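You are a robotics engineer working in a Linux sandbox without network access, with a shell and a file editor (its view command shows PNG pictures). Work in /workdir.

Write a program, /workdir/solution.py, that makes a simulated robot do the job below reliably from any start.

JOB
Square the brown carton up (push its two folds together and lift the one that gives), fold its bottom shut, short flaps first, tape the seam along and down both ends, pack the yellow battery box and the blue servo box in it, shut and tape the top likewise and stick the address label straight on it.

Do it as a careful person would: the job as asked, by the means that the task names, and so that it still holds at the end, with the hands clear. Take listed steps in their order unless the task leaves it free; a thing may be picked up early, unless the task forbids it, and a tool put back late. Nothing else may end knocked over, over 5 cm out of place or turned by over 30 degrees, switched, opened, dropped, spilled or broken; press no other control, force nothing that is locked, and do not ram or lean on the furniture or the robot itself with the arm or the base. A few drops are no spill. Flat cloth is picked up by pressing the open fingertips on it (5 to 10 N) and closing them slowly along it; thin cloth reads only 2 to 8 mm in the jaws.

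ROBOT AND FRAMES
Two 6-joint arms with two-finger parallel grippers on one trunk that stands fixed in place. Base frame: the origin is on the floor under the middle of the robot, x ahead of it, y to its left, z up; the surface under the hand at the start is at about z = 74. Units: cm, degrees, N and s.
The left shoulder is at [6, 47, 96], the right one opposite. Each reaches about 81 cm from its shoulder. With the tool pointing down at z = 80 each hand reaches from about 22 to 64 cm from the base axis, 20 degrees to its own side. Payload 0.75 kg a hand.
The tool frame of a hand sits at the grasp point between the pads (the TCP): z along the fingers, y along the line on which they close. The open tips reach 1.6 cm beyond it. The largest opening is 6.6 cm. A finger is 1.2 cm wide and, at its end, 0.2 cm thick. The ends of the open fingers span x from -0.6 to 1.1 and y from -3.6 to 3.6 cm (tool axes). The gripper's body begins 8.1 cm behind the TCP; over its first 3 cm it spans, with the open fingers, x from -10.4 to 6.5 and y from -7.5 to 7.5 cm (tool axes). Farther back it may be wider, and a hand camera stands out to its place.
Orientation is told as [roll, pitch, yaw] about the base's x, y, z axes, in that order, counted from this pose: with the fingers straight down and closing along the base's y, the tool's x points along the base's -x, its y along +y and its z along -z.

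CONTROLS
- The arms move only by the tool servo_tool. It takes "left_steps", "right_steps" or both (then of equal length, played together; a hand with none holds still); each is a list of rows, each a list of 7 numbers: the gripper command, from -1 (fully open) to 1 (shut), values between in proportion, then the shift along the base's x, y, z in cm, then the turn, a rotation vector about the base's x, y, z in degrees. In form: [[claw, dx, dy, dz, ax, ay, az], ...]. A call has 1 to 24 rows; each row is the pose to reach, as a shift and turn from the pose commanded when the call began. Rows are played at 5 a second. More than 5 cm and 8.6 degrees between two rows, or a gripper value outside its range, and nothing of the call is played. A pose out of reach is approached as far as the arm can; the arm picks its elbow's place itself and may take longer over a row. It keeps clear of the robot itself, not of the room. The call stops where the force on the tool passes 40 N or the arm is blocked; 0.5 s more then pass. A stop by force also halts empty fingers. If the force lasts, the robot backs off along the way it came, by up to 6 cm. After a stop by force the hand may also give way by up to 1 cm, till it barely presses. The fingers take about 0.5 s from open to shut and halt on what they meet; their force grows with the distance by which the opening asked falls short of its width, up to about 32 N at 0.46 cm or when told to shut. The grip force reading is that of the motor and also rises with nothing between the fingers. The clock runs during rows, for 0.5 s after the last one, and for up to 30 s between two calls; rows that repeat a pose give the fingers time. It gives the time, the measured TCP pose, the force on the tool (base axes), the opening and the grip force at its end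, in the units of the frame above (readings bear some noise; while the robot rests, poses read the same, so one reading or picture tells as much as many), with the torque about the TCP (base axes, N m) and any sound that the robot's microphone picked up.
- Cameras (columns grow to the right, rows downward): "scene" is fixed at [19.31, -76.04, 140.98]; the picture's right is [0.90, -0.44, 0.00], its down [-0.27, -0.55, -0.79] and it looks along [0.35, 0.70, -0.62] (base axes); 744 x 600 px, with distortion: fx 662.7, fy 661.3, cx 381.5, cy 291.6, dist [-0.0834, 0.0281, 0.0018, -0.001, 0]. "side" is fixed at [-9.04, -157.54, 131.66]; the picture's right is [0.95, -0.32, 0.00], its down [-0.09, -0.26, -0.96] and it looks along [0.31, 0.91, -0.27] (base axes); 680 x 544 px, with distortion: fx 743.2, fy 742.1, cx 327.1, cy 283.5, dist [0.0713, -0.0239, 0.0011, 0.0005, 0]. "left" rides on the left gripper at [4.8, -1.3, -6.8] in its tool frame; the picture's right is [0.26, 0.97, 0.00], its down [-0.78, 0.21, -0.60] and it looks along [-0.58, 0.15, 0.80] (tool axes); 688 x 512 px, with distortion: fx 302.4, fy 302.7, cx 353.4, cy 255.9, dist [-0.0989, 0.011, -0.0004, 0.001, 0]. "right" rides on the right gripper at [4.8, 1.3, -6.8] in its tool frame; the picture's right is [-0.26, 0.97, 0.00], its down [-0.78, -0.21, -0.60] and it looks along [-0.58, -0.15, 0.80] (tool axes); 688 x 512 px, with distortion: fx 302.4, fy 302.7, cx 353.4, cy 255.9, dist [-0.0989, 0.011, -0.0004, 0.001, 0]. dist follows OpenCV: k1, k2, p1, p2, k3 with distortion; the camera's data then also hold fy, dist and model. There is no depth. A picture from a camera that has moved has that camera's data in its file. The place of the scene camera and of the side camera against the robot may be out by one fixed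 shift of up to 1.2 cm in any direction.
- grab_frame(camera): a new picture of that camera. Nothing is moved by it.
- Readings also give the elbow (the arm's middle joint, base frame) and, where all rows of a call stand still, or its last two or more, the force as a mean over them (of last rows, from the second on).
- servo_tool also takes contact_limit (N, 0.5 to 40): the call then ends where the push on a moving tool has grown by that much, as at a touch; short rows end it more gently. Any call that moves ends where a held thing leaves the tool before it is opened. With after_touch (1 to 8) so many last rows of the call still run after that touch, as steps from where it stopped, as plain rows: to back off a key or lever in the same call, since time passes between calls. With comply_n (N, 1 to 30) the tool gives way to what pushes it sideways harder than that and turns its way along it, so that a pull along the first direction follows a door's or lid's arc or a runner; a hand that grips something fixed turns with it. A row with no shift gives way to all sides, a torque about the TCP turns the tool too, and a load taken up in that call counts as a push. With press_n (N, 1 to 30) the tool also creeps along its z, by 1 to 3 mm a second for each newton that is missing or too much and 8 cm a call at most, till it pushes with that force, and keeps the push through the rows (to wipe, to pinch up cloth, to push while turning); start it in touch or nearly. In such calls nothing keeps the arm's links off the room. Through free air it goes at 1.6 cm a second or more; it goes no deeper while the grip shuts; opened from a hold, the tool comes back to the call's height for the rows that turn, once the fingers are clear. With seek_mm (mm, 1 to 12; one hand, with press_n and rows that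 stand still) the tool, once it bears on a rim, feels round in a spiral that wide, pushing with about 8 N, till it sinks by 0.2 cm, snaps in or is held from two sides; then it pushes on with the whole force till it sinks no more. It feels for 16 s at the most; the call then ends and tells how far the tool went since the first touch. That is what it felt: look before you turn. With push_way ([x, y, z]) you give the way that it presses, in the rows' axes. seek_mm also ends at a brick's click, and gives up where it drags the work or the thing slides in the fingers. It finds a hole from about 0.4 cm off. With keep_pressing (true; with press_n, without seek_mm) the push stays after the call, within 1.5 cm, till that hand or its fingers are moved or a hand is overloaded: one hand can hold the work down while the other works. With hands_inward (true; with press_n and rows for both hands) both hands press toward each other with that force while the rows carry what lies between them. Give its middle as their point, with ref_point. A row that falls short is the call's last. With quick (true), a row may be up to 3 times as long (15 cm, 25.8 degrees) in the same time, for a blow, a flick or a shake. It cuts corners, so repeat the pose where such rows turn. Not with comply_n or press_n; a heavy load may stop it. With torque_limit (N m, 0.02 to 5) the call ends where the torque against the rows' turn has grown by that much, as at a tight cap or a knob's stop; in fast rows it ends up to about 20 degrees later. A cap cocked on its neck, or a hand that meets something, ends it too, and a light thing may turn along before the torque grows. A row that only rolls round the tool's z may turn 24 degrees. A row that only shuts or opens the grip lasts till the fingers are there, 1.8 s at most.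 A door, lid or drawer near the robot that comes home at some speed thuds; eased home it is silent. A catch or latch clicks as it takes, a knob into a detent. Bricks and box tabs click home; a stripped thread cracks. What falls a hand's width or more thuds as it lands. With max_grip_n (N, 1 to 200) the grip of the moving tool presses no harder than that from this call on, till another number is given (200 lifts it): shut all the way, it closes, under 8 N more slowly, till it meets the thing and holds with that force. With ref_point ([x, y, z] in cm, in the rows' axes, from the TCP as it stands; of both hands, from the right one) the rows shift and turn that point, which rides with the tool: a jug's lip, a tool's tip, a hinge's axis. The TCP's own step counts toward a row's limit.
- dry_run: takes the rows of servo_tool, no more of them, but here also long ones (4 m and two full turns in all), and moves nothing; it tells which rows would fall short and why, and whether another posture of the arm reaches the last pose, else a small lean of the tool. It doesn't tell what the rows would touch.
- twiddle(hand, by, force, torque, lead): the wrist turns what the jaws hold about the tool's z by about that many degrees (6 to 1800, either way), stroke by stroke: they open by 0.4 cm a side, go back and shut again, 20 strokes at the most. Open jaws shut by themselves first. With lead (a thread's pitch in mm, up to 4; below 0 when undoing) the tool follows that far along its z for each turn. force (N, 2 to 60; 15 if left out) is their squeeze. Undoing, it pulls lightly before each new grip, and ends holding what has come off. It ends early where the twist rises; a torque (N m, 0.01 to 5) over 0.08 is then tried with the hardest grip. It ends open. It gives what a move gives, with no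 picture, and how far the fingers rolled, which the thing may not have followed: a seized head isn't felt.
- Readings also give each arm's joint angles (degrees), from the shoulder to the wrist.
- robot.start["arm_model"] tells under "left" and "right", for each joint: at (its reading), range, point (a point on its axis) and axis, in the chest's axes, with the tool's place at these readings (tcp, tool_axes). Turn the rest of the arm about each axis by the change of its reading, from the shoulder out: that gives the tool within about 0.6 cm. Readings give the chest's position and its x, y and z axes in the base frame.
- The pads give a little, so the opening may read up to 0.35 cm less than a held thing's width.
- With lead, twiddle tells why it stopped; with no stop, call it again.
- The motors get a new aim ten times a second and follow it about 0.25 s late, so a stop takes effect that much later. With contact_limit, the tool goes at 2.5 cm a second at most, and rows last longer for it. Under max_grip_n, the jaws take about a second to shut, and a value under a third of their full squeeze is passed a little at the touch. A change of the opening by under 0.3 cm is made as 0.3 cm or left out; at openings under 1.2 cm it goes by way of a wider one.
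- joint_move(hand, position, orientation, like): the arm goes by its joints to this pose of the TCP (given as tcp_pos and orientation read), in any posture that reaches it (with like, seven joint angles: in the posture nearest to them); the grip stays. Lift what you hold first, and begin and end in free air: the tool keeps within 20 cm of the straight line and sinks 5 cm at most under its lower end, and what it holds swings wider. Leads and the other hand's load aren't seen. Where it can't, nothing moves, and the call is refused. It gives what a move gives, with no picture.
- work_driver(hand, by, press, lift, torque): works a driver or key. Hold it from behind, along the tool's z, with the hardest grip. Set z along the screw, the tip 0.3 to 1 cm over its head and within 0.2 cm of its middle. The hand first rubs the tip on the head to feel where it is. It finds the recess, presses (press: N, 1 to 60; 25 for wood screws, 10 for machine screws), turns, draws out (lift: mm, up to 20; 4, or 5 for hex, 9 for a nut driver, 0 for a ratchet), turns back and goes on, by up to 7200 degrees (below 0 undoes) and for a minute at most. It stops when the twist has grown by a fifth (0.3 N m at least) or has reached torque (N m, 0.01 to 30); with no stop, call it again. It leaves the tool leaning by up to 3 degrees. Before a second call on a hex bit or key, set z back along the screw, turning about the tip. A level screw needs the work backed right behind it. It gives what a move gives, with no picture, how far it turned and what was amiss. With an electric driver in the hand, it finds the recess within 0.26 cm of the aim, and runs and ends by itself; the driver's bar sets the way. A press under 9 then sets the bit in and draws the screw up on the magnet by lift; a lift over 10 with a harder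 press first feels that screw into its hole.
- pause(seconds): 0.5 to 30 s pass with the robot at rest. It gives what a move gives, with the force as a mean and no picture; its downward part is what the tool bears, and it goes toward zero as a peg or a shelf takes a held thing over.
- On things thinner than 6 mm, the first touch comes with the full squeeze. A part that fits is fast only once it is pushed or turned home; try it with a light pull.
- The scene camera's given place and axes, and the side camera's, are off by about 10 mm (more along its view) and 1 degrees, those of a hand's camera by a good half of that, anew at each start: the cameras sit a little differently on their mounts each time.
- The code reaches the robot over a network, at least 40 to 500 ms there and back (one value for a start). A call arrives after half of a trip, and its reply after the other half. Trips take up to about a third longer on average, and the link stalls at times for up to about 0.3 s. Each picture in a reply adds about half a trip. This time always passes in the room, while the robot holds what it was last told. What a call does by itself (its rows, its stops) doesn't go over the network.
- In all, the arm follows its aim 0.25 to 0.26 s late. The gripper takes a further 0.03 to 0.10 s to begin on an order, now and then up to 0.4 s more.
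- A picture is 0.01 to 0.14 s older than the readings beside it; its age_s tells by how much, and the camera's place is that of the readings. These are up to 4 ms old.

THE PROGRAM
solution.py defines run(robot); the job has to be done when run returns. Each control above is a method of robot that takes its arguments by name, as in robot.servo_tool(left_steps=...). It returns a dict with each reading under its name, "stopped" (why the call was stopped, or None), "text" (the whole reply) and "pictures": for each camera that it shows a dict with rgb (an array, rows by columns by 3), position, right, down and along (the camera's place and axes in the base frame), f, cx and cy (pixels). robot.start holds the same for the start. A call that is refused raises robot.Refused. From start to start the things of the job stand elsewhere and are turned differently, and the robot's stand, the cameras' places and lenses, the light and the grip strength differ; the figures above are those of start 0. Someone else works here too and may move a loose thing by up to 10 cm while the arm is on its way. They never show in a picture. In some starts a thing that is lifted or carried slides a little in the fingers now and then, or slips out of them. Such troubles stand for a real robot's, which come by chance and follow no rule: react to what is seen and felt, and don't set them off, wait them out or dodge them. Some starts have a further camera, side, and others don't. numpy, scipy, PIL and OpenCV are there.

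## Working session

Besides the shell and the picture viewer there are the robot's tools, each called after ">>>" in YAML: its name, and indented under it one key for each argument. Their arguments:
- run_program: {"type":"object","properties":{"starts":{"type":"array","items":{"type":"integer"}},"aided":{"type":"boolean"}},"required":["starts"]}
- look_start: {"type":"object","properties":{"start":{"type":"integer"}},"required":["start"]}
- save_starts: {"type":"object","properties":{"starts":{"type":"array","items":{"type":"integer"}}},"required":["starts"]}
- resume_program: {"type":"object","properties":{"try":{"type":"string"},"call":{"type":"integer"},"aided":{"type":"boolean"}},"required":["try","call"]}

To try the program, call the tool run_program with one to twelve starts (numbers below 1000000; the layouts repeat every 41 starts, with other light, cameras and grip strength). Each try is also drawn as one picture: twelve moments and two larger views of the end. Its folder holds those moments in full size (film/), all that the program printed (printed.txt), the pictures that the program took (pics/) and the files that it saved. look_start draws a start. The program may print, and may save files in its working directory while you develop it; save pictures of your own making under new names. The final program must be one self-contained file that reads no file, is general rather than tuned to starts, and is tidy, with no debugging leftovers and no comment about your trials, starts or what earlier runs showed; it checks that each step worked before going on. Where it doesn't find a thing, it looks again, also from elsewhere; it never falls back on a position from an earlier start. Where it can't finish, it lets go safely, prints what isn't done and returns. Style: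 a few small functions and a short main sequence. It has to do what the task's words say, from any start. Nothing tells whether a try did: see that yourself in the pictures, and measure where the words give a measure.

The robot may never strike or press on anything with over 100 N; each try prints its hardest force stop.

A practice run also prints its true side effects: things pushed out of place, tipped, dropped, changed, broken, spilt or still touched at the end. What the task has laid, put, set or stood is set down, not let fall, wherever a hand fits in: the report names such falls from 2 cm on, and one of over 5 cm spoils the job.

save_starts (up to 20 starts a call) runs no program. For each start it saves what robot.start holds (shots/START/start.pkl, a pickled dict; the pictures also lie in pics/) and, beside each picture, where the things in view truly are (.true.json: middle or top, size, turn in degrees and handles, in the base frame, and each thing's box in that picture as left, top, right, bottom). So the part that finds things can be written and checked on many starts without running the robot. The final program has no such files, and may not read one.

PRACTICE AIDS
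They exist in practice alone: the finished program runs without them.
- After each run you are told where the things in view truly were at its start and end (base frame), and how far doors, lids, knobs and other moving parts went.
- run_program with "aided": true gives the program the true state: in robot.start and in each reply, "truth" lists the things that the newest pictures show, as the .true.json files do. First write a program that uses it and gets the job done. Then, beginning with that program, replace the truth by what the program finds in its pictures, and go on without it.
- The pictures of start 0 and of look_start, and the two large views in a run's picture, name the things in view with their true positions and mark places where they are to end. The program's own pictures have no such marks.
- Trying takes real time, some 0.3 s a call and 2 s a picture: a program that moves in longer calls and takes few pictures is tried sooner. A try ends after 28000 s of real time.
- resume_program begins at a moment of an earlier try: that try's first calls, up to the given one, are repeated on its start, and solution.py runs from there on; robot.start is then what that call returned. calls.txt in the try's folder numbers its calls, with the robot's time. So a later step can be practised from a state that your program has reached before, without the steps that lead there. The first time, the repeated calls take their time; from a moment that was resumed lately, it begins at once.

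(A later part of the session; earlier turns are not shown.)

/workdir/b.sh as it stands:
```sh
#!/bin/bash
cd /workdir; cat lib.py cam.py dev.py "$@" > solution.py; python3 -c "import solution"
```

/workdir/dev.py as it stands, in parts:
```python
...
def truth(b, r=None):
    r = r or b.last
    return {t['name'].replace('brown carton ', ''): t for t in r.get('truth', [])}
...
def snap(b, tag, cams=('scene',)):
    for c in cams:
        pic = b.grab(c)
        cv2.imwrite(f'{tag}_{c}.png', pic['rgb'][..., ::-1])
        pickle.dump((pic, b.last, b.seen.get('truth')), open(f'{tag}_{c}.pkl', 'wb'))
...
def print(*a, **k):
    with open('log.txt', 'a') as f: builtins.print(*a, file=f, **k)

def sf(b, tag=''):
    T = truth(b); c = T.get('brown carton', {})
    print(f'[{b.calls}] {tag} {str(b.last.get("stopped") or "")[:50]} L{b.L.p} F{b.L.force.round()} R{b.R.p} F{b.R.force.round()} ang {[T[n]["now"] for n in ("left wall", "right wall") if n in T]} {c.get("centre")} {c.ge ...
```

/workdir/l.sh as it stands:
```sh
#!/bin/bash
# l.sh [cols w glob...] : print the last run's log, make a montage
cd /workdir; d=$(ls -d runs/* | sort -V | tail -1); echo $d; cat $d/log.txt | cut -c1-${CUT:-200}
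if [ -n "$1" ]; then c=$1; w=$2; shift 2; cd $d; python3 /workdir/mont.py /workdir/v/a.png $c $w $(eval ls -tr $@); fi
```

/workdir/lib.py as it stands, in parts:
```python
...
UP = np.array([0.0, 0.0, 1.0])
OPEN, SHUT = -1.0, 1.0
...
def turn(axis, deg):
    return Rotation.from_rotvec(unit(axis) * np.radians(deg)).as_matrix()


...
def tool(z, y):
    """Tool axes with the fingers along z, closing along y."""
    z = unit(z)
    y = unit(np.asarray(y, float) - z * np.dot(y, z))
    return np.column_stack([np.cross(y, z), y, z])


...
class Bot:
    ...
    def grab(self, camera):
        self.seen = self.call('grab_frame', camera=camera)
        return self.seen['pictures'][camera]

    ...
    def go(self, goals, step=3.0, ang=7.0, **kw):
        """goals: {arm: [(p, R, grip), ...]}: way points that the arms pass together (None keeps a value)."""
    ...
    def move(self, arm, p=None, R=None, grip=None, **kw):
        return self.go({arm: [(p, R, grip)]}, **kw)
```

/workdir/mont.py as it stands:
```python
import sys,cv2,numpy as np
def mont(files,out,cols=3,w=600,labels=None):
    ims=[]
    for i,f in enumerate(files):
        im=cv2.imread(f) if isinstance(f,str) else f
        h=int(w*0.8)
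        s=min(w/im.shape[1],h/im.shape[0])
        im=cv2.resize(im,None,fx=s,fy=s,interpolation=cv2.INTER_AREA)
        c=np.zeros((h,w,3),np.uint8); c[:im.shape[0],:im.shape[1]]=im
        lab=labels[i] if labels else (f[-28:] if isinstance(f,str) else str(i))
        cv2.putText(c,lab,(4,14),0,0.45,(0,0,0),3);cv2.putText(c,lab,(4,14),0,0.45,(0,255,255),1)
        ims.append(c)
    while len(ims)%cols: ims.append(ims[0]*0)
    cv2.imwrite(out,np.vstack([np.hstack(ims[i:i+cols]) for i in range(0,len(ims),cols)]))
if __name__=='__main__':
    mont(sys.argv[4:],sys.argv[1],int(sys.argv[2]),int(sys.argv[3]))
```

View /workdir/v/a.png

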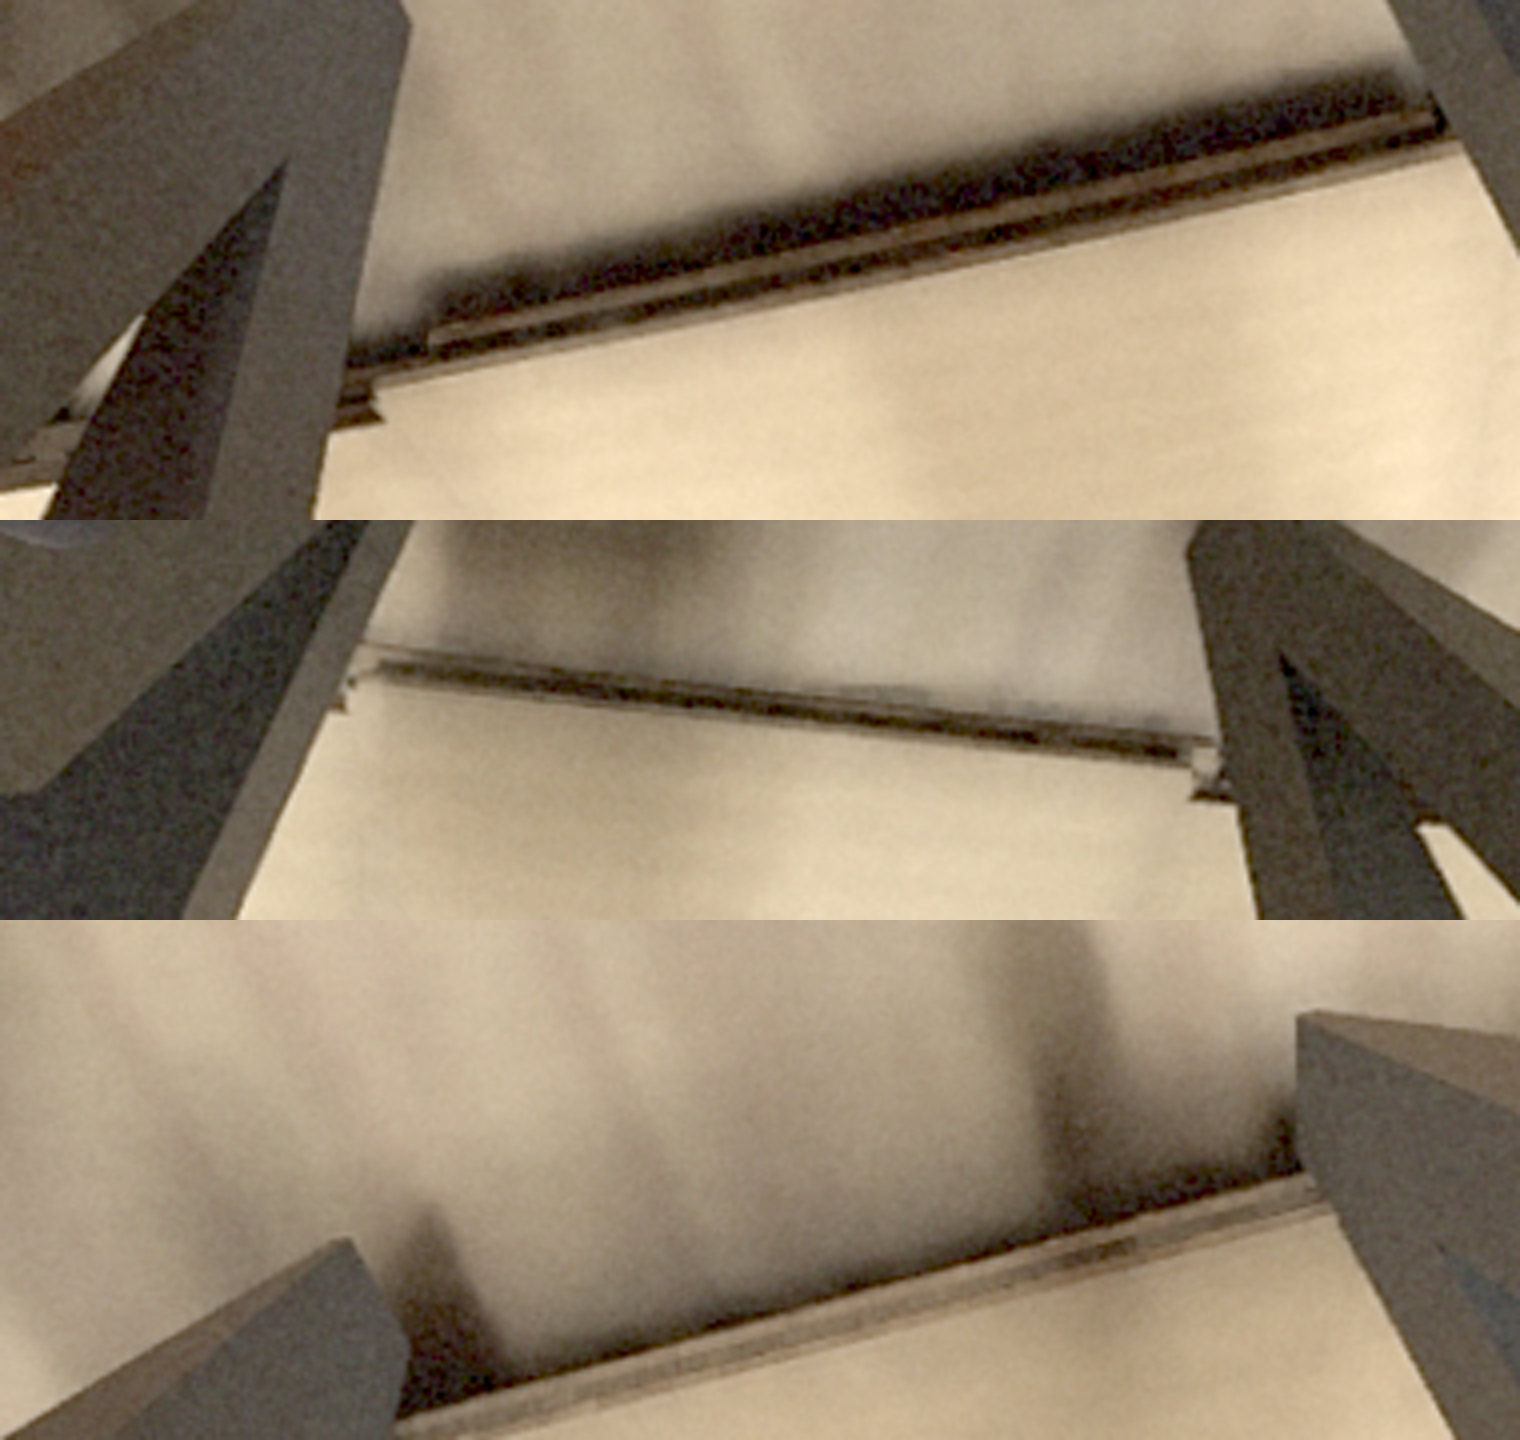

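```bash
cd /workdir; cat > e.py <<'E'
def run(robot):
    b = Bot(robot); L, R = b.L, b.R
    def pose(tip, lean, s):  # lean>0: fingertips lead toward the carton, s=+1 right hand
        z = -UP * np.cos(np.radians(lean)) - s * u * np.sin(np.radians(lean))
        Rm = tool(z, -s * h)
        return tip - 1.6 * z, Rm
    for ll, lr, zl, zr in ((20, 25, -0.3, -0.1), (20, 25, -0.1, 0.1), (20, 25, -0.3, -0.4)):
        T = truth(b); c = np.array(T['brown carton']['centre']); c[2] = 74
        u = turn(UP, T['brown carton']['yaw'])[:, 0]; h = np.cross(UP, u)
        lf, rf = c - 10 * u, c + 24 * u
        print('=====', ll, lr, zl, zr)
        b.go({L: [(*pose(lf - 1.5 * u + 6 * UP, ll, -1), OPEN), pose(lf - 1.5 * u + 1.5 * UP, ll, -1)], R: [(*pose(rf + 1.5 * u + 6 * UP, lr, 1), OPEN), pose(rf + 1.5 * u + 1.5 * UP, lr, 1)]})
        for a in (L, R):
            b.move(a, a.aim_p - 4.5 * UP, step=0.4, contact_limit=5)
        b.go({L: [(L.p + zl * UP, None)], R: [(R.p + zr * UP, None)]}); sf(b, 'down')
        b.grab('right'); 
        pl, pr = L.aim_p.copy(), R.aim_p.copy()
        for d in (1.2, 2, 2.8, 3.6):
            b.go({L: [(pl + d * u, None)], R: [(pr - d * u, None)]}, step=0.4); sf(b, f'd{d}')
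        snap(b, f'a{zl}_{zr}', ['right', 'left'])
        for z in (2, 3.5):
            b.go({R: [(pr - 4.4 * u + z * UP, None)]}, step=0.4); sf(b, f'z{z}')
        snap(b, f'ab{zl}_{zr}', ['right'])
        if truth(b)['right wall']['now'] > 5: break
        b.go({R: [(pr - 3.6 * u, None)]}, step=0.5)
        b.go({L: [(pl, None), (pl + 6 * UP, None)], R: [(pr, None), (pr + 6 * UP, None)]}, step=1)
        b.grab('scene')
E
./b.sh e.py
```

```text
(no output)
```

>>> run_program:
  starts: [38]
  aided: true

```text
start 38: the program ran to its end; ended at 63 s after 51 calls; force stops 0; side effects: none; picture: runs/010_start38/film.png
truly, at the start (base frame, cm): brown carton middle [39.0, 0.8, 74.2], turned -100.0 degrees; yellow battery box middle [49.6, 15.2, 75.7], turned -89.0 degrees; brown carton inside top [35.1, 1.5, 81.3], turned -100.0 degrees; blue servo box middle [59.3, -1.3, 75.4], turned 58.0 degrees; address label middle [58.0, 18.0, 81.5], turned -90.0 degrees; brown carton back wall middle [36.6, -13.0, 75.1], turned to 178.0 degrees (shut 90.0, open 0.0); brown carton back bottom flap middle [28.6, -11.6, 75.1], turned to 0.0 degrees (shut 90.0, open 0.0); brown carton right wall middle [36.0, -16.0, 74.4], turned to 2.0 degrees (shut 90.0, open 0.0); brown carton right bottom flap middle [28.4, -14.6, 74.4], turned to -0.0 degrees (shut 90.0, open 0.0); brown carton back top flap middle [44.6, -14.4, 75.1], turned to 0.0 degrees (shut 90.0, open 0.0); brown carton right top flap middle [43.7, -17.3, 74.4], turned to -0.0 degrees (shut 90.0, open 0.0); brown carton front bottom flap middle [31.0, 2.2, 74.2], turned to 0.0 degrees (shut 90.0, open 0.0); brown carton left wall middle [39.5, 3.7, 74.8], turned to 2.0 degrees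 (shut 90.0, open 0.0); brown carton left bottom flap middle [31.9, 5.1, 74.8], turned to 0.0 degrees (shut 90.0, open 0.0); brown carton front top flap middle [47.0, -0.6, 74.2], turned to 0.0 degrees (shut 90.0, open 0.0); brown carton left top flap middle [47.2, 2.4, 74.8], turned to 0.0 degrees (shut 90.0, open 0.0)
truly, at the end (base frame, cm): brown carton middle [40.4, 8.3, 74.2], turned -104.0 degrees; yellow battery box middle [51.5, 21.5, 75.7], turned -90.0 degrees; brown carton inside top [36.5, 9.3, 81.3], turned -104.0 degrees; blue servo box middle [59.3, -1.3, 75.4], turned 58.0 degrees; address label middle [58.0, 18.0, 81.5], turned -90.0 degrees; brown carton left wall middle [41.1, 11.3, 74.8], turned to 2.0 degrees (shut 90.0, open 0.0); brown carton left bottom flap middle [33.6, 13.1, 74.8], turned to 0.0 degrees (shut 90.0, open 0.0); brown carton left top flap middle [48.6, 9.4, 74.8], turned to 0.0 degrees (shut 90.0, open 0.0); brown carton front bottom flap middle [32.5, 10.3, 74.2], turned to 0.0 degrees (shut 90.0, open 0.0); brown carton front top flap middle [48.3, 6.4, 74.2], turned to 0.0 degrees (shut 90.0, open 0.0); brown carton right wall middle [36.3, -8.2, 74.4], turned to 2.0 degrees (shut 90.0, open 0.0); brown carton right bottom flap middle [28.7, -6.3, 74.4], turned to -0.0 degrees (shut 90.0, open 0.0); brown carton right top flap middle [43.8, -10.0, 74.4], turned to -0.0 degrees (shut 90.0, open 0.0); brown carton back wall middle [37.0, -5.2, 75.1], turned to 178.0 degrees (shut 90.0, open 0.0); label feeder middle [60.6, 18.0, 77.7], turned -90.0 degrees; brown carton back bottom flap middle [29.1, -3.3, 75.1], turned to 0.0 degrees (shut 90.0, open 0.0)
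truly, parts that move: brown carton back wall turns from 90 (shut) to 0 (open) degrees: 178 at the start, 178 to 178 on the way, 178 at the end; brown carton back bottom flap turns from 90 (shut) to 0 (open) degrees: 0 at the start, 0 to 0 on the way, 0 at the end; brown carton right wall turns from 90 (shut) to 0 (open) degrees: 2 at the start, 2 to 2 on the way, 2 at the end; brown carton right bottom flap turns from 90 (shut) to 0 (open) degrees: -0 at the start, -0 to -0 on the way, -0 at the end; brown carton back top flap turns from 90 (shut) to 0 (open) degrees: 0 at the start, 0 to 0 on the way, 0 at the end; brown carton right top flap turns from 90 (shut) to 0 (open) degrees: -0 at the start, -0 to -0 on the way, -0 at the end; brown carton front bottom flap turns from 90 (shut) to 0 (open) degrees: 0 at the start, 0 to 0 on the way, 0 at the end; brown carton left wall turns from 90 (shut) to 0 (open) degrees: 2 at the start, 2 to 2 on the way, 2 at the end
```

```bash
cd /workdir; ./l.sh 3 500 'a*.png'
```

```text
runs/010_start38
===== 20 25 -0.3 -0.1
[4] down  L[40.69 12.94 75.8 ] F[-0.  1.  1.] R[ 34.31 -24.91  75.91] F[ 0. -1.  1.] ang [2.0, 2.0] [39.0, 0.8, 74.2] -100.0 tilt 0
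[6] d1.2  L[40.55 11.88 76.06] F[-7.  6.  2.] R[ 34.44 -23.86  76.13] F[-4. -4.  3.] ang [2.0, 2.0] [39.0, 0.8, 74.2] -100.0 tilt 0
[7] d2  L[40.76 11.32 76.13] F[-7.  8.  4.] R[ 34.6  -23.31  76.03] F[-6. -7.  3.] ang [2.0, 2.0] [39.0, 1.1, 74.2] -99.0 tilt 0
[8] d2.8  L[41.07 11.07 76.23] F[-8. 15.  8.] R[ 34.97 -23.05  75.93] F[ -6. -13.   8.] ang [2.0, 2.0] [39.1, 1.4, 74.2] -100.0 tilt 0
[9] d3.6  L[41.46 10.9  76.35] F[-6. 21. 11.] R[ 35.42 -22.83  75.92] F[ -8. -22.  11.] ang [2.0, 2.0] [39.3, 1.7, 74.2] -101.0 tilt 0
[12] z2  L[41.51 10.88 76.36] F[-6. 21. 13.] R[ 34.92 -22.57  76.02] F[ -2. -18.  -4.] ang [2.0, 2.0] [39.2, 1.8, 74.3] -102.0 tilt 1
[13] z3.5  L[41.56 10.91 76.35] F[-5. 20. 13.] R[ 34.72 -22.45  77.26] F[ -3. -18.  -7.] ang [2.0, 2.0] [39.2, 1.8, 74.6] -102.0 tilt 3
===== 20 25 -0.1 0.1
[21] down  L[41.61 13.71 75.69] F[-2.  1. -1.] R[ 34.29 -23.42  76.01] F[1. 3. 0.] ang [2.0, 2.0] [39.0, 2.1, 74.2] -101.0 tilt 0
[23] d1.2  L[41.51 12.64 76.03] F[-7.  5.  1.] R[ 34.44 -22.4   76.33] F[-3. -3.  2.] ang [2.0, 2.0] [39.0, 2.1, 74.2] -101.0 tilt 0
[24] d2  L[41.55 12.11 76.16] F[-8.  9.  4.] R[ 34.67 -21.95  76.34] F[-4. -8.  4.] ang [2.0, 2.0] [39.2, 2.5, 74.2] -101.0 tilt 0
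[25] d2.8  L[41.97 11.92 76.28] F[-6. 14.  7.] R[ 34.82 -21.59  76.15] F[ -7. -14.   4.] ang [2.0, 2.0] [39.4, 2.8, 74.2] -102.0 tilt 0
[26] d3.6  L[42.38 11.76 76.29] F[-6. 22. 11.] R[ 35.16 -21.41  76.14] F[-12. -24.  13.] ang [2.0, 2.0] [39.7, 2.9, 74.2] -102.0 tilt 0
[29] z2  L[42.48 11.79 76.31] F[-4. 20.  9.] R[ 34.97 -21.27  76.25] F[ -2. -19.  -3.] ang [2.0, 2.0] [39.8, 3.0, 74.2] -103.0 tilt 0
[30] z3.5  L[42.53 11.8  76.31] F[-4. 21. 10.] R[ 34.63 -21.15  77.32] F[ -4. -18.  -6.] ang [2.0, 2.0] [39.8, 3.0, 74.5] -103.0 tilt 2
===== 20 25 -0.3 -0.4
[38] down  L[42.18 15.2  75.69] F[-5.  3.  1.] R[ 32.92 -21.31  76.02] F[-0. -1.  3.] ang [2.0, 2.0] [39.0, 3.8, 74.2] -104.0 tilt 0
[40] d1.2  L[41.93 14.12 75.94] F[-7.  4.  2.] R[ 33.18 -20.65  76.07] F[ -8. -13.  13.] ang [2.0, 2.0] [39.0, 3.8, 74.2] -104.0 tilt 0
[41] d2  L[42.1  13.8  76.02] F[-8. 12.  7.] R[ 33.67 -20.22  76.04] F[ -6. -14.  11.] ang [2.0, 2.0] [39.2, 3.9, 74.2] -104.0 tilt 0
[42] d2.8  L[42.36 13.9  76.01] F[-9. 22. 12.] R[ 34.01 -20.02  76.04] F[-12. -27.  19.] ang [2.0, 2.0] [39.4, 4.1, 74.2] -104.0 tilt 0
[43] d3.6  L[42.4  12.59 76.41] F[-4. 11. 12.] R[ 34.15 -18.73  76.06] F[ -7. -18.  15.] ang [2.0, 2.0] [40.0, 5.3, 74.2] -104.0 tilt 0
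[46] z2  L[42.09 12.05 76.42] F[-4.  8.  8.] R[ 33.57 -18.39  76.18] F[-1. -8. -3.] ang [2.0, 2.0] [40.0, 5.5, 74.2] -104.0 tilt 0
[47] z3.5  L[42.14 12.03 76.47] F[-6. 12. 15.] R[ 33.39 -18.28  77.32] F[-1. -5. -7.] ang [2.0, 2.0] [40.0, 5.6, 74.5] -104.0 tilt 2
```

```bash
cd /workdir; cat > e.py <<'E'
def run(robot):
    b = Bot(robot); L, R = b.L, b.R
    def pose(tip, lean, s):  # lean>0: fingertips lead toward the carton, s=+1 right hand
        z = -UP * np.cos(np.radians(lean)) - s * u * np.sin(np.radians(lean))
        Rm = tool(z, -s * h)
        return tip - 1.6 * z, Rm
    for ll, lr, zl, zr, who in ((10, 10, -0.3, -0.3, R), (10, 10, -0.3, -0.3, L), (20, 25, -0.3, -0.1, R), (20, 25, -0.3, -0.1, L)):
        T = truth(b); c = np.array(T['brown carton']['centre']); c[2] = 74
        u = turn(UP, T['brown carton']['yaw'])[:, 0]; h = np.cross(UP, u)
        lf, rf = c - 10 * u, c + 24 * u
        print('=====', ll, lr, zl, zr, who.side)
        b.go({L: [(*pose(lf - 1.5 * u + 6 * UP, ll, -1), OPEN), pose(lf - 1.5 * u + 1.5 * UP, ll, -1)], R: [(*pose(rf + 1.5 * u + 6 * UP, lr, 1), OPEN), pose(rf + 1.5 * u + 1.5 * UP, lr, 1)]})
        for a in (L, R):
            b.move(a, a.aim_p - 4.5 * UP, step=0.4, contact_limit=5)
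        b.go({L: [(L.p + zl * UP, None)], R: [(R.p + zr * UP, None)]}); sf(b, 'down')
        b.grab('right'); 
        pl, pr = L.aim_p.copy(), R.aim_p.copy()
        for d in (2.5, 4.2):
            b.go({L: [(pl + d * u, None)], R: [(pr - d * u, None)]}, step=0.4); sf(b, f'd{d}')
        p0 = who.aim_p.copy()
        for z in (1.5, 2.5):
            b.go({who: [(p0 + z * UP, None)]}, step=0.4); sf(b, f'z{z}')
        for k in range(5):
            if b.go({L: [(L.aim_p + 0.35 * u, None)], R: [(R.aim_p - 0.35 * u, None)]}, step=0.2): sf(b, 'stop'); break
            sf(b, f'k{k}')
        snap(b, f'ab{ll}_{who.side}', ['right', 'left'])
        if truth(b)['right wall']['now'] > 5: break
        b.go({L: [(pl, None), (pl + 6 * UP, None)], R: [(pr, None), (pr + 6 * UP, None)]}, step=1)
        b.grab('scene')
E
./b.sh e.py
```

```text
(no output)
```

>>> run_program:
  starts: [38]
  aided: true

```text
start 38: the program ran to its end; ended at 91 s after 72 calls; force stops 4, the hardest at 40 N; side effects: none; picture: runs/011_start38/film.png
truly, at the start (base frame, cm): brown carton middle [39.0, 0.8, 74.2], turned -100.0 degrees; yellow battery box middle [49.6, 15.2, 75.7], turned -89.0 degrees; brown carton inside top [35.1, 1.5, 81.3], turned -100.0 degrees; blue servo box middle [59.3, -1.3, 75.4], turned 58.0 degrees; address label middle [58.0, 18.0, 81.5], turned -90.0 degrees; brown carton back wall middle [36.6, -13.0, 75.1], turned to 178.0 degrees (shut 90.0, open 0.0); brown carton back bottom flap middle [28.6, -11.6, 75.1], turned to 0.0 degrees (shut 90.0, open 0.0); brown carton right wall middle [36.0, -16.0, 74.4], turned to 2.0 degrees (shut 90.0, open 0.0); brown carton right bottom flap middle [28.4, -14.6, 74.4], turned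 to -0.0 degrees (shut 90.0, open 0.0); brown carton back top flap middle [44.6, -14.4, 75.1], turned to 0.0 degrees (shut 90.0, open 0.0); brown carton right top flap middle [43.7, -17.3, 74.4], turned to -0.0 degrees (shut 90.0, open 0.0); brown carton front bottom flap middle [31.0, 2.2, 74.2], turned to 0.0 degrees (shut 90.0, open 0.0); brown carton left wall middle [39.5, 3.7, 74.8], turned to 2.0 degrees (shut 90.0, open 0.0); brown carton left bottom flap middle [31.9, 5.1, 74.8], turned to 0.0 degrees (shut 90.0, open 0.0); brown carton front top flap middle [47.0, -0.6, 74.2], turned to 0.0 degrees (shut 90.0, open 0.0); brown carton left top flap middle [47.2, 2.4, 74.8], turned to 0.0 degrees (shut 90.0, open 0.0)
truly, at the end (base frame, cm): brown carton middle [40.7, 6.7, 74.2], turned -103.0 degrees; yellow battery box middle [51.0, 20.2, 75.7], turned -91.0 degrees; brown carton inside top [36.9, 7.6, 81.3], turned -103.0 degrees; blue servo box middle [59.3, -1.3, 75.4], turned 58.0 degrees; address label middle [58.0, 18.0, 81.5], turned -90.0 degrees; brown carton left wall middle [41.4, 9.6, 74.8], turned to 2.0 degrees (shut 90.0, open 0.0); brown carton left bottom flap middle [33.9, 11.4, 74.8], turned to 0.0 degrees (shut 90.0, open 0.0); brown carton left top flap middle [49.0, 7.9, 74.8], turned to -0.0 degrees (shut 90.0, open 0.0); brown carton right wall middle [37.0, -9.9, 74.4], turned to 2.0 degrees (shut 90.0, open 0.0); brown carton front bottom flap middle [32.8, 8.5, 74.2], turned to 0.0 degrees (shut 90.0, open 0.0); brown carton front top flap middle [48.7, 4.9, 74.2], turned to 0.0 degrees (shut 90.0, open 0.0); brown carton right top flap middle [44.5, -11.6, 74.4], turned to -0.0 degrees (shut 90.0, open 0.0); brown carton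 right bottom flap middle [29.4, -8.2, 74.4], turned to -0.0 degrees (shut 90.0, open 0.0); brown carton back wall middle [37.6, -6.9, 75.1], turned to 178.0 degrees (shut 90.0, open 0.0); brown carton back top flap middle [45.6, -8.8, 75.1], turned to 0.0 degrees (shut 90.0, open 0.0); brown carton back bottom flap middle [29.7, -5.1, 75.1], turned to 0.0 degrees (shut 90.0, open 0.0)
truly, parts that move: brown carton back wall turns from 90 (shut) to 0 (open) degrees: 178 at the start, 178 to 178 on the way, 178 at the end; brown carton back bottom flap turns from 90 (shut) to 0 (open) degrees: 0 at the start, 0 to 0 on the way, 0 at the end; brown carton right wall turns from 90 (shut) to 0 (open) degrees: 2 at the start, 2 to 2 on the way, 2 at the end; brown carton right bottom flap turns from 90 (shut) to 0 (open) degrees: -0 at the start, -0 to -0 on the way, -0 at the end; brown carton back top flap turns from 90 (shut) to 0 (open) degrees: 0 at the start, 0 to 0 on the way, 0 at the end; brown carton right top flap turns from 90 (shut) to 0 (open) degrees: -0 at the start, -0 to -0 on the way, -0 at the end; brown carton front bottom flap turns from 90 (shut) to 0 (open) degrees: 0 at the start, 0 to 0 on the way, 0 at the end; brown carton left wall turns from 90 (shut) to 0 (open) degrees: 2 at the start, 2 to 2 on the way, 2 at the end
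```

```bash
cd /workdir; ./l.sh 4 450 'a*.png'
```

```text
runs/011_start38
===== 10 10 -0.3 -0.3 right
[4] down  L[41.01 12.59 75.75] F[-1.  0.  1.] R[ 34.55 -24.41  75.76] F[ 3. -0.  8.] ang [2.0, 2.0] [39.0, 0.8, 74.2] -100.0 tilt 0
[6] d2.5  L[41.1  11.13 75.91] F[-8. 16.  7.] R[ 35.04 -23.11  75.81] F[ -8. -16.   9.] ang [2.0, 2.0] [39.1, 1.1, 74.2] -99.0 tilt 0
[7] d4.2 stopped in row 5 (right hand): the force on the to L[41.75 11.21 75.92] F[ 6. -4.  3.] R[ 35.49 -22.86  75.81] F[-0. -0. 10.] ang [2.0, 2.0] [39.7, 1.3, 74.2] -100.0 tilt 0
[8] z1.5  L[41.75 11.21 75.91] F[ 4. -2.  3.] R[ 35.3  -22.98  76.42] F[ 5.  4. -6.] ang [2.0, 2.0] [39.7, 1.3, 74.2] -100.0 tilt 0
[9] z2.5  L[41.75 11.21 75.92] F[ 3. -2.  2.] R[ 35.27 -23.06  77.4 ] F[ 4.  3. -6.] ang [2.0, 2.0] [39.7, 1.3, 74.2] -100.0 tilt 0
[10] k0  L[41.73 11.18 75.92] F[0. 2. 2.] R[ 35.19 -22.9   77.47] F[-2. -0. -4.] ang [2.0, 2.0] [39.7, 1.3, 74.2] -100.0 tilt 0
[11] k1  L[41.48 10.76 75.99] F[-6.  5.  0.] R[ 35.28 -22.59  77.63] F[-1. -2. -5.] ang [2.0, 2.0] [39.5, 0.8, 74.2] -100.0 tilt 0
[12] k2  L[41.49 10.32 76.24] F[-6.  6.  2.] R[ 35.38 -22.14  77.87] F[-2. -2. -2.] ang [2.0, 2.0] [39.6, 0.6, 74.2] -101.0 tilt 0
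[13] k3  L[41.55  9.9  76.51] F[-8.  7.  1.] R[ 35.6  -21.78  78.07] F[-3. -2. -1.] ang [2.0, 2.0] [39.6, 0.6, 74.2] -101.0 tilt 0
[14] k4  L[41.53  9.61 76.49] F[-7.  8.  1.] R[ 35.72 -21.36  78.28] F[-3. -3.  1.] ang [2.0, 2.0] [39.6, 0.6, 74.2] -101.0 tilt 0
===== 10 10 -0.3 -0.3 left
[22] down  L[41.77 12.77 75.63] F[ 4. -2.  1.] R[ 35.41 -23.67  75.87] F[2. 0. 8.] ang [2.0, 2.0] [39.4, 1.5, 74.2] -100.0 tilt 0
[24] d2.5  L[41.96 11.7  75.79] F[-8. 20.  8.] R[ 35.77 -22.74  75.82] F[-12. -23.  15.] ang [2.0, 2.0] [39.6, 1.5, 74.3] -98.0 tilt 1
[25] d4.2 stopped in row 4 (right hand): the force on the to L[42.28 11.75 75.78] F[ 5. -2.  4.] R[ 36.06 -22.64  75.77] F[ 1. -1.  5.] ang [2.0, 2.0] [40.0, 1.6, 74.3] -99.0 tilt 0
[26] z1.5  L[41.97 11.95 75.9 ] F[ 6. -5. -5.] R[ 36.04 -22.64  75.78] F[2. 2. 2.] ang [2.0, 2.0] [40.0, 1.6, 74.2] -98.0 tilt 0
[27] z2.5  L[41.92 12.02 76.83] F[ 4. -3. -5.] R[ 36.04 -22.64  75.78] F[3. 2. 2.] ang [2.0, 2.0] [40.0, 1.6, 74.2] -98.0 tilt 0
[28] k0  L[41.75 11.94 76.9 ] F[-1.  1. -4.] R[ 36.04 -22.63  75.78] F[-0. -4.  2.] ang [2.0, 2.0] [40.0, 1.6, 74.2] -99.0 tilt 0
[29] k1  L[41.8 11.5 77.2] F[-2.  3. -4.] R[ 36.08 -22.25  75.93] F[-4. -5.  2.] ang [2.0, 2.0] [40.1, 2.0, 74.2] -99.0 tilt 0
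[30] k2  L[41.77 11.12 77.41] F[-4.  3. -3.] R[ 36.27 -21.83  76.1 ] F[-5. -6.  2.] ang [2.0, 2.0] [40.1, 2.4, 74.2] -99.0 tilt 0
[31] k3  L[41.77 10.7  77.74] F[-3.  4. -1.] R[ 36.28 -21.55  76.09] F[-6. -6.  2.] ang [2.0, 2.0] [40.2, 2.7, 74.2] -99.0 tilt 0
[32] k4  L[41.81 10.29 77.99] F[-5.  5. -1.] R[ 36.44 -21.2   76.12] F[-5. -6.  3.] ang [2.0, 2.0] [40.2, 3.1, 74.2] -100.0 tilt 0
===== 20 25 -0.3 -0.1 right
[40] down  L[42.31 14.85 75.75] F[ 4. -2.  0.] R[ 35.77 -22.23  76.04] F[-2.  1.  2.] ang [2.0, 2.0] [40.1, 3.2, 74.2] -100.0 tilt 0
[42] d2.5  L[42.31 13.36 76.12] F[-7. 14.  9.] R[ 36.52 -20.89  76.09] F[ -6. -18.   8.] ang [2.0, 2.0] [40.4, 3.6, 74.2] -99.0 tilt 0
[43] d4.2 stopped in row 5 (right hand): the force on the to L[42.76 13.44 76.17] F[ 5. -1.  6.] R[ 37.28 -20.8   76.04] F[ 3. -1.  3.] ang [2.0, 2.0] [40.8, 3.7, 74.2] -100.0 tilt 0
[44] z1.5  L[42.76 13.43 76.18] F[ 6. -2.  4.] R[ 36.96 -20.98  76.65] F[ 6.  3. -6.] ang [2.0, 2.0] [40.8, 3.7, 74.2] -100.0 tilt 0
[45] z2.5  L[42.76 13.43 76.18] F[ 5. -2.  3.] R[ 36.89 -20.99  77.61] F[ 4.  3. -6.] ang [2.0, 2.0] [40.8, 3.7, 74.2] -100.0 tilt 0
[46] k0  L[42.7  13.34 76.17] F[0. 2. 2.] R[ 36.73 -20.8   77.64] F[-2.  0. -4.] ang [2.0, 2.0] [40.8, 3.6, 74.2] -99.0 tilt 0
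[47] k1  L[42.53 13.11 76.17] F[-3.  4.  3.] R[ 36.78 -20.53  77.74] F[-2. -1. -4.] ang [2.0, 2.0] [40.6, 3.4, 74.2] -99.0 tilt 0
[48] k2  L[42.49 12.51 76.43] F[-6.  6.  2.] R[ 36.99 -20.17  77.97] F[-2. -1. -2.] ang [2.0, 2.0] [40.6, 3.3, 74.2] -99.0 tilt 0
[49] k3  L[42.43 12.21 76.53] F[-8.  5.  2.] R[ 37.11 -19.73  78.2 ] F[-2. -2. -1.] ang [2.0, 2.0] [40.6, 3.3, 74.2] -99.0 tilt 0
[50] k4  L[42.45 11.79 76.62] F[-7.  5.  3.] R[ 37.21 -19.31  78.36] F[-3. -2.  0.] ang [2.0, 2.0] [40.6, 3.3, 74.2] -99.0 tilt 0
===== 20 25 -0.3 -0.1 left
[58] down  L[42.49 16.48 75.74] F[-1.  1.  2.] R[ 35.52 -20.87  75.98] F[-1.  2.  1.] ang [2.0, 2.0] [40.3, 4.9, 74.2] -100.0 tilt 0
[60] d2.5  L[42.6  15.04 76.  ] F[-9. 15.  9.] R[ 36.25 -19.45  76.14] F[ -8. -17.   9.] ang [2.0, 2.0] [40.5, 4.9, 74.2] -100.0 tilt 0
[61] d4.2 stopped in row 5 (right hand): the force on the to L[43.05 15.1  76.04] F[2. 0. 6.] R[ 37.06 -19.38  76.12] F[ 2. -1.  2.] ang [2.0, 2.0] [41.0, 5.1, 74.2] -100.0 tilt 0
[62] z1.5  L[42.79 15.28 76.31] F[ 6. -4. -6.] R[ 37.04 -19.39  76.11] F[ 2.  0. -0.] ang [2.0, 2.0] [40.9, 5.1, 74.2] -100.0 tilt 0
[63] z2.5  L[42.7  15.32 77.14] F[ 3. -2. -5.] R[ 37.02 -19.39  76.1 ] F[ 1.  0. -0.] ang [2.0, 2.0] [40.9, 5.1, 74.2] -100.0 tilt 0
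[64] k0  L[42.54 15.2  77.15] F[-1. -0. -5.] R[ 36.84 -19.26  76.09] F[-3. -3.  2.] ang [2.0, 2.0] [40.9, 5.2, 74.2] -100.0 tilt 0
[65] k1  L[42.52 14.85 77.35] F[-2.  1. -4.] R[ 36.95 -18.83  76.26] F[-4. -3.  2.] ang [2.0, 2.0] [40.7, 5.7, 74.2] -102.0 tilt 0
[66] k2  L[42.52 14.5  77.51] F[-4.  3. -3.] R[ 37.04 -18.54  76.39] F[-4. -4.  3.] ang [2.0, 2.0] [40.7, 5.9, 74.2] -103.0 tilt 0
[67] k3  L[42.43 14.12 77.65] F[-3.  2. -4.] R[ 37.16 -18.24  76.46] F[-5. -5.  3.] ang [2.0, 2.0] [40.8, 6.2, 74.2] -103.0 tilt 0
[68] k4  L[42.44 13.71 77.83] F[-4.  2. -2.] R[ 37.19 -17.89  76.48] F[-6. -5.  2.] ang [2.0, 2.0] [40.8, 6.6, 74.2] -103.0 tilt 0
```

```bash
cd /workdir; sed -i 's/for d in (2.5, 4.2):/for d in (2.9,):/; s/for z in (1.5, 2.5):/for z in (3.2,):/; s/for k in range(5):/for k in range(7):/; s/0\.35 \* u/0.4 * u/g' e.py; sed -i 's/((10, 10, -0.3, -0.3, R), (10, 10, -0.3, -0.3, L), (20, 25, -0.3, -0.1, R), (20, 25, -0.3, -0.1, L))/((10, 10, -0.3, -0.3, R), (25, 0, -0.4, -0.2, R), (20, 25, -0.3, 0.1, R), (10, 10, -0.3, -0.3, L))/' e.py; ./b.sh e.py
```

```text
(no output)
```

>>> run_program:
  starts: [38]
  aided: true

```text
start 38: the program ran to its end; ended at 81 s after 62 calls; force stops 3, the hardest at 40 N; side effects: none; picture: runs/012_start38/film.png
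truly, at the start (base frame, cm): brown carton middle [39.0, 0.8, 74.2], turned -100.0 degrees; yellow battery box middle [49.6, 15.2, 75.7], turned -89.0 degrees; brown carton inside top [35.1, 1.5, 81.3], turned -100.0 degrees; blue servo box middle [59.3, -1.3, 75.4], turned 58.0 degrees; address label middle [58.0, 18.0, 81.5], turned -90.0 degrees; brown carton back wall middle [36.6, -13.0, 75.1], turned to 178.0 degrees (shut 90.0, open 0.0); brown carton back bottom flap middle [28.6, -11.6, 75.1], turned to 0.0 degrees (shut 90.0, open 0.0); brown carton right wall middle [36.0, -16.0, 74.4], turned to 2.0 degrees (shut 90.0, open 0.0); brown carton right bottom flap middle [28.4, -14.6, 74.4], turned to -0.0 degrees (shut 90.0, open 0.0); brown carton back top flap middle [44.6, -14.4, 75.1], turned to 0.0 degrees (shut 90.0, open 0.0); brown carton right top flap middle [43.7, -17.3, 74.4], turned to -0.0 degrees (shut 90.0, open 0.0); brown carton front bottom flap middle [31.0, 2.2, 74.2], turned to 0.0 degrees (shut 90.0, open 0.0); brown carton left wall middle [39.5, 3.7, 74.8], turned to 2.0 degrees (shut 90.0, open 0.0); brown carton left bottom flap middle [31.9, 5.1, 74.8], turned to 0.0 degrees (shut 90.0, open 0.0); brown carton front top flap middle [47.0, -0.6, 74.2], turned to 0.0 degrees (shut 90.0, open 0.0); brown carton left top flap middle [47.2, 2.4, 74.8], turned to 0.0 degrees (shut 90.0, open 0.0)
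truly, at the end (base frame, cm): brown carton middle [40.4, 9.7, 74.2], turned -99.0 degrees; yellow battery box middle [51.7, 23.4, 75.7], turned -100.0 degrees; brown carton inside top [36.4, 10.4, 81.3], turned -99.0 degrees; blue servo box middle [59.3, -1.3, 75.4], turned 58.0 degrees; address label middle [58.0, 18.0, 81.5], turned -90.0 degrees; brown carton left wall middle [40.8, 12.7, 74.8], turned to 2.0 degrees (shut 90.0, open 0.0); brown carton right wall middle [37.7, -7.1, 74.4], turned to 2.0 degrees (shut 90.0, open 0.0); brown carton left top flap middle [48.5, 11.5, 74.8], turned to 0.2 degrees (shut 90.0, open 0.0); brown carton right bottom flap middle [30.0, -5.8, 74.4], turned to 0.1 degrees (shut 90.0, open 0.0); brown carton left bottom flap middle [33.2, 13.9, 74.8], turned to 0.1 degrees (shut 90.0, open 0.0); brown carton back wall middle [38.2, -4.1, 75.1], turned to 178.0 degrees (shut 90.0, open 0.0); brown carton right top flap middle [45.3, -8.3, 74.4], turned to 0.1 degrees (shut 90.0, open 0.0); brown carton front top flap middle [48.4, 8.5, 74.2], turned to 0.1 degrees (shut 90.0, open 0.0); brown carton back bottom flap middle [30.1, -2.8, 75.0], turned to 0.2 degrees (shut 90.0, open 0.0); brown carton front bottom flap middle [32.3, 11.0, 74.2], turned to 0.0 degrees (shut 90.0, open 0.0); brown carton back top flap middle [46.2, -5.4, 75.0], turned to 0.2 degrees (shut 90.0, open 0.0)
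truly, parts that move: brown carton back wall turns from 90 (shut) to 0 (open) degrees: 178 at the start, 178 to 178 on the way, 178 at the end; brown carton back bottom flap turns from 90 (shut) to 0 (open) degrees: 0 at the start, 0 to 0.2 on the way, 0.2 at the end; brown carton right wall turns from 90 (shut) to 0 (open) degrees: 2 at the start, 2 to 2 on the way, 2 at the end; brown carton right bottom flap turns from 90 (shut) to 0 (open) degrees: -0 at the start, -0.1 to 0.1 on the way, 0.1 at the end; brown carton back top flap turns from 90 (shut) to 0 (open) degrees: 0 at the start, 0 to 0.2 on the way, 0.2 at the end; brown carton right top flap turns from 90 (shut) to 0 (open) degrees: -0 at the start, -0.1 to 0.1 on the way, 0.1 at the end; brown carton front bottom flap turns from 90 (shut) to 0 (open) degrees: 0 at the start, 0 to 0.1 on the way, 0 at the end; brown carton left wall turns from 90 (shut) to 0 (open) degrees: 2 at the start, 2 to 2.1 on the way, 2 at the end
```

```bash
cd /workdir; ./l.sh 4 450 'a*.png' | cut -c1-150
```

```text
runs/012_start38
===== 10 10 -0.3 -0.3 right
[4] down  L[41.01 12.59 75.75] F[-1.  0.  1.] R[ 34.55 -24.41  75.76] F[ 3. -0.  8.] ang [2.0, 2.0] [39.0, 0.8, 74.2] -100.0 tilt 0
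[6] d2.9  L[41.27 11.15 75.93] F[-9. 21. 10.] R[ 35.15 -23.03  75.79] F[-12. -22.  15.] ang [2.0, 2.0] [39.3, 1.2, 74.2] -99.0 tilt 0
[7] z3.2  L[41.33 11.05 75.91] F[-6. 16.  7.] R[ 34.5  -23.    77.09] F[ 1. -9. -7.] ang [2.0, 2.0] [39.1, 1.2, 74.5] -101.0 tilt 2
[8] k0  L[41.42 10.97 75.89] F[-9. 20.  7.] R[ 34.57 -22.99  77.21] F[ -4. -16.  -4.] ang [2.0, 2.0] [39.2, 1.1, 74.5] -101.0 tilt 2
[9] k1  L[41.53 10.96 75.89] F[-9. 25. 10.] R[ 34.78 -22.9   77.39] F[ -5. -21.  -2.] ang [2.0, 2.0] [39.4, 1.1, 74.6] -100.0 tilt 2
[10] k2  L[41.75 10.89 75.92] F[-10.  28.  13.] R[ 34.92 -22.86  77.53] F[ -6. -24.  -0.] ang [2.0, 2.0] [39.5, 1.2, 74.6] -101.0 tilt 3
[11] k3  L[41.95 10.91 75.89] F[-10.  34.  13.] R[ 35.09 -22.8   77.64] F[-10. -31.   2.] ang [2.0, 2.0] [39.7, 1.2, 74.7] -101.0 tilt 3
[12] stop stopped in row 2 (left hand): the force on the too L[42.11 10.96 75.92] F[ 0. -0.  6.] R[ 35.27 -22.76  77.75] F[ 0. -0.  0.] ang [2.0, 2.0]
===== 25 0 -0.4 -0.2 right
[20] down  L[41.55 13.66 75.73] F[ 2. -1.  2.] R[ 33.33 -22.34  75.7 ] F[0. 1. 6.] ang [2.0, 2.0] [38.6, 2.2, 74.2] -103.0 tilt 0
[22] d2.9  L[41.79 12.63 75.97] F[-10.  24.  15.] R[ 34.07 -21.26  75.89] F[-15. -28.  21.] ang [2.0, 2.0] [39.0, 2.7, 74.2] -102.0 tilt 0
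[23] z3.2  L[41.82 12.47 75.98] F[-7. 22. 12.] R[ 33.69 -21.34  76.91] F[ -1. -12.  -6.] ang [2.0, 2.0] [38.9, 2.6, 74.4] -103.0 tilt 2
[24] k0  L[41.85 12.45 75.97] F[-11.  26.  16.] R[ 33.77 -21.27  77.13] F[ -3. -20.  -4.] ang [2.0, 2.0] [38.9, 2.6, 74.5] -103.0 tilt 2
[25] k1  L[41.88 12.44 75.96] F[-12.  31.  19.] R[ 33.85 -21.28  77.26] F[ -5. -26.  -1.] ang [2.1, 2.0] [39.0, 2.5, 74.5] -103.0 tilt 2
[26] stop stopped in row 2 (left hand): the force on the too L[41.93 12.41 76.  ] F[-0.  2.  4.] R[ 33.96 -21.28  77.38] F[2. 1. 0.] ang [2.0, 2.0] [3
===== 20 25 -0.3 0.1 right
[34] down  L[41.94 14.29 75.7 ] F[ 4. -3.  1.] R[ 33.27 -22.49  76.  ] F[2. 3. 0.] ang [2.0, 2.0] [39.0, 2.6, 74.2] -103.0 tilt 0
[36] d2.9  L[42.06 12.62 76.21] F[-7. 16.  8.] R[ 34.08 -20.89  76.12] F[ -8. -18.   8.] ang [2.0, 2.0] [39.5, 3.2, 74.2] -102.0 tilt 0
[37] z3.2  L[42.18 12.48 76.27] F[-3. 12.  7.] R[ 33.5  -20.64  77.82] F[-1. -6. -6.] ang [2.0, 2.0] [39.5, 3.3, 74.6] -103.0 tilt 3
[38] k0  L[42.33 12.41 76.27] F[-7. 18. 10.] R[ 33.64 -20.59  77.93] F[ -5. -12.  -4.] ang [2.0, 2.0] [39.5, 3.4, 74.7] -104.0 tilt 3
[39] k1  L[42.46 12.38 76.26] F[-7. 22. 11.] R[ 33.85 -20.5   78.02] F[ -7. -18.  -0.] ang [2.0, 2.0] [39.6, 3.5, 74.7] -104.0 tilt 3
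[40] k2  L[42.66 12.37 76.28] F[-6. 22. 12.] R[ 34.05 -20.43  78.14] F[ -9. -24.   1.] ang [2.1, 2.0] [39.8, 3.5, 74.7] -104.0 tilt 3
[41] k3  L[42.87 12.33 76.27] F[-6. 27. 14.] R[ 34.17 -20.31  78.21] F[-12. -28.   4.] ang [2.1, 2.0] [40.0, 3.6, 74.8] -104.0 tilt 3
[42] k4  L[42.35 10.76 76.65] F[-1. 14. 12.] R[ 34.36 -19.01  78.78] F[ -7. -15.   2.] ang [2.0, 2.0] [40.8, 4.7, 74.9] -102.0 tilt 4
[43] k5  L[42.1  10.17 76.78] F[-3. 13. 13.] R[ 34.56 -18.67  78.95] F[ -8. -18.   2.] ang [2.0, 2.0] [40.9, 5.0, 75.0] -101.0 tilt 5
[44] k6  L[42.08  9.69 76.88] F[-5. 14. 13.] R[ 34.63 -18.37  78.89] F[ -7. -18.   2.] ang [2.0, 2.0] [41.0, 5.3, 75.0] -101.0 tilt 5
===== 10 10 -0.3 -0.3 left
[52] down  L[43.64 20.69 75.72] F[0. 1. 2.] R[ 35.63 -15.98  75.84] F[ 2. -0.  2.] ang [2.0, 2.0] [40.8, 9.4, 74.2] -102.0 tilt 0
[54] d2.9  L[43.73 19.62 75.82] F[-9. 21.  9.] R[ 36.52 -14.63  75.92] F[-12. -23.  12.] ang [2.0, 2.0] [40.7, 9.5, 74.3] -100.0 tilt 0
[55] z3.2  L[43.11 19.81 76.61] F[ 2. 12. -5.] R[ 36.61 -14.52  75.84] F[ -6. -22.  10.] ang [2.0, 2.0] [40.3, 9.7, 74.9] -99.0 tilt 2
[56] k0  L[43.19 19.79 76.72] F[ 0. 14. -4.] R[ 36.63 -14.51  75.81] F[-11. -27.  15.] ang [2.0, 2.0] [40.4, 9.7, 75.0] -99.0 tilt 2
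[57] k1  L[43.33 19.77 76.85] F[-1. 19. -4.] R[ 36.65 -14.52  75.77] F[-13. -31.  19.] ang [2.0, 2.0] [40.5, 9.7, 75.0] -99.0 tilt 3
[58] stop stopped in row 2 (right hand): the force on the to L[43.38 19.78 76.88] F[ 5. -3.  0.] R[ 36.65 -14.53  75.77] F[-0. -0.  4.] ang [2.0, 2.0]
```

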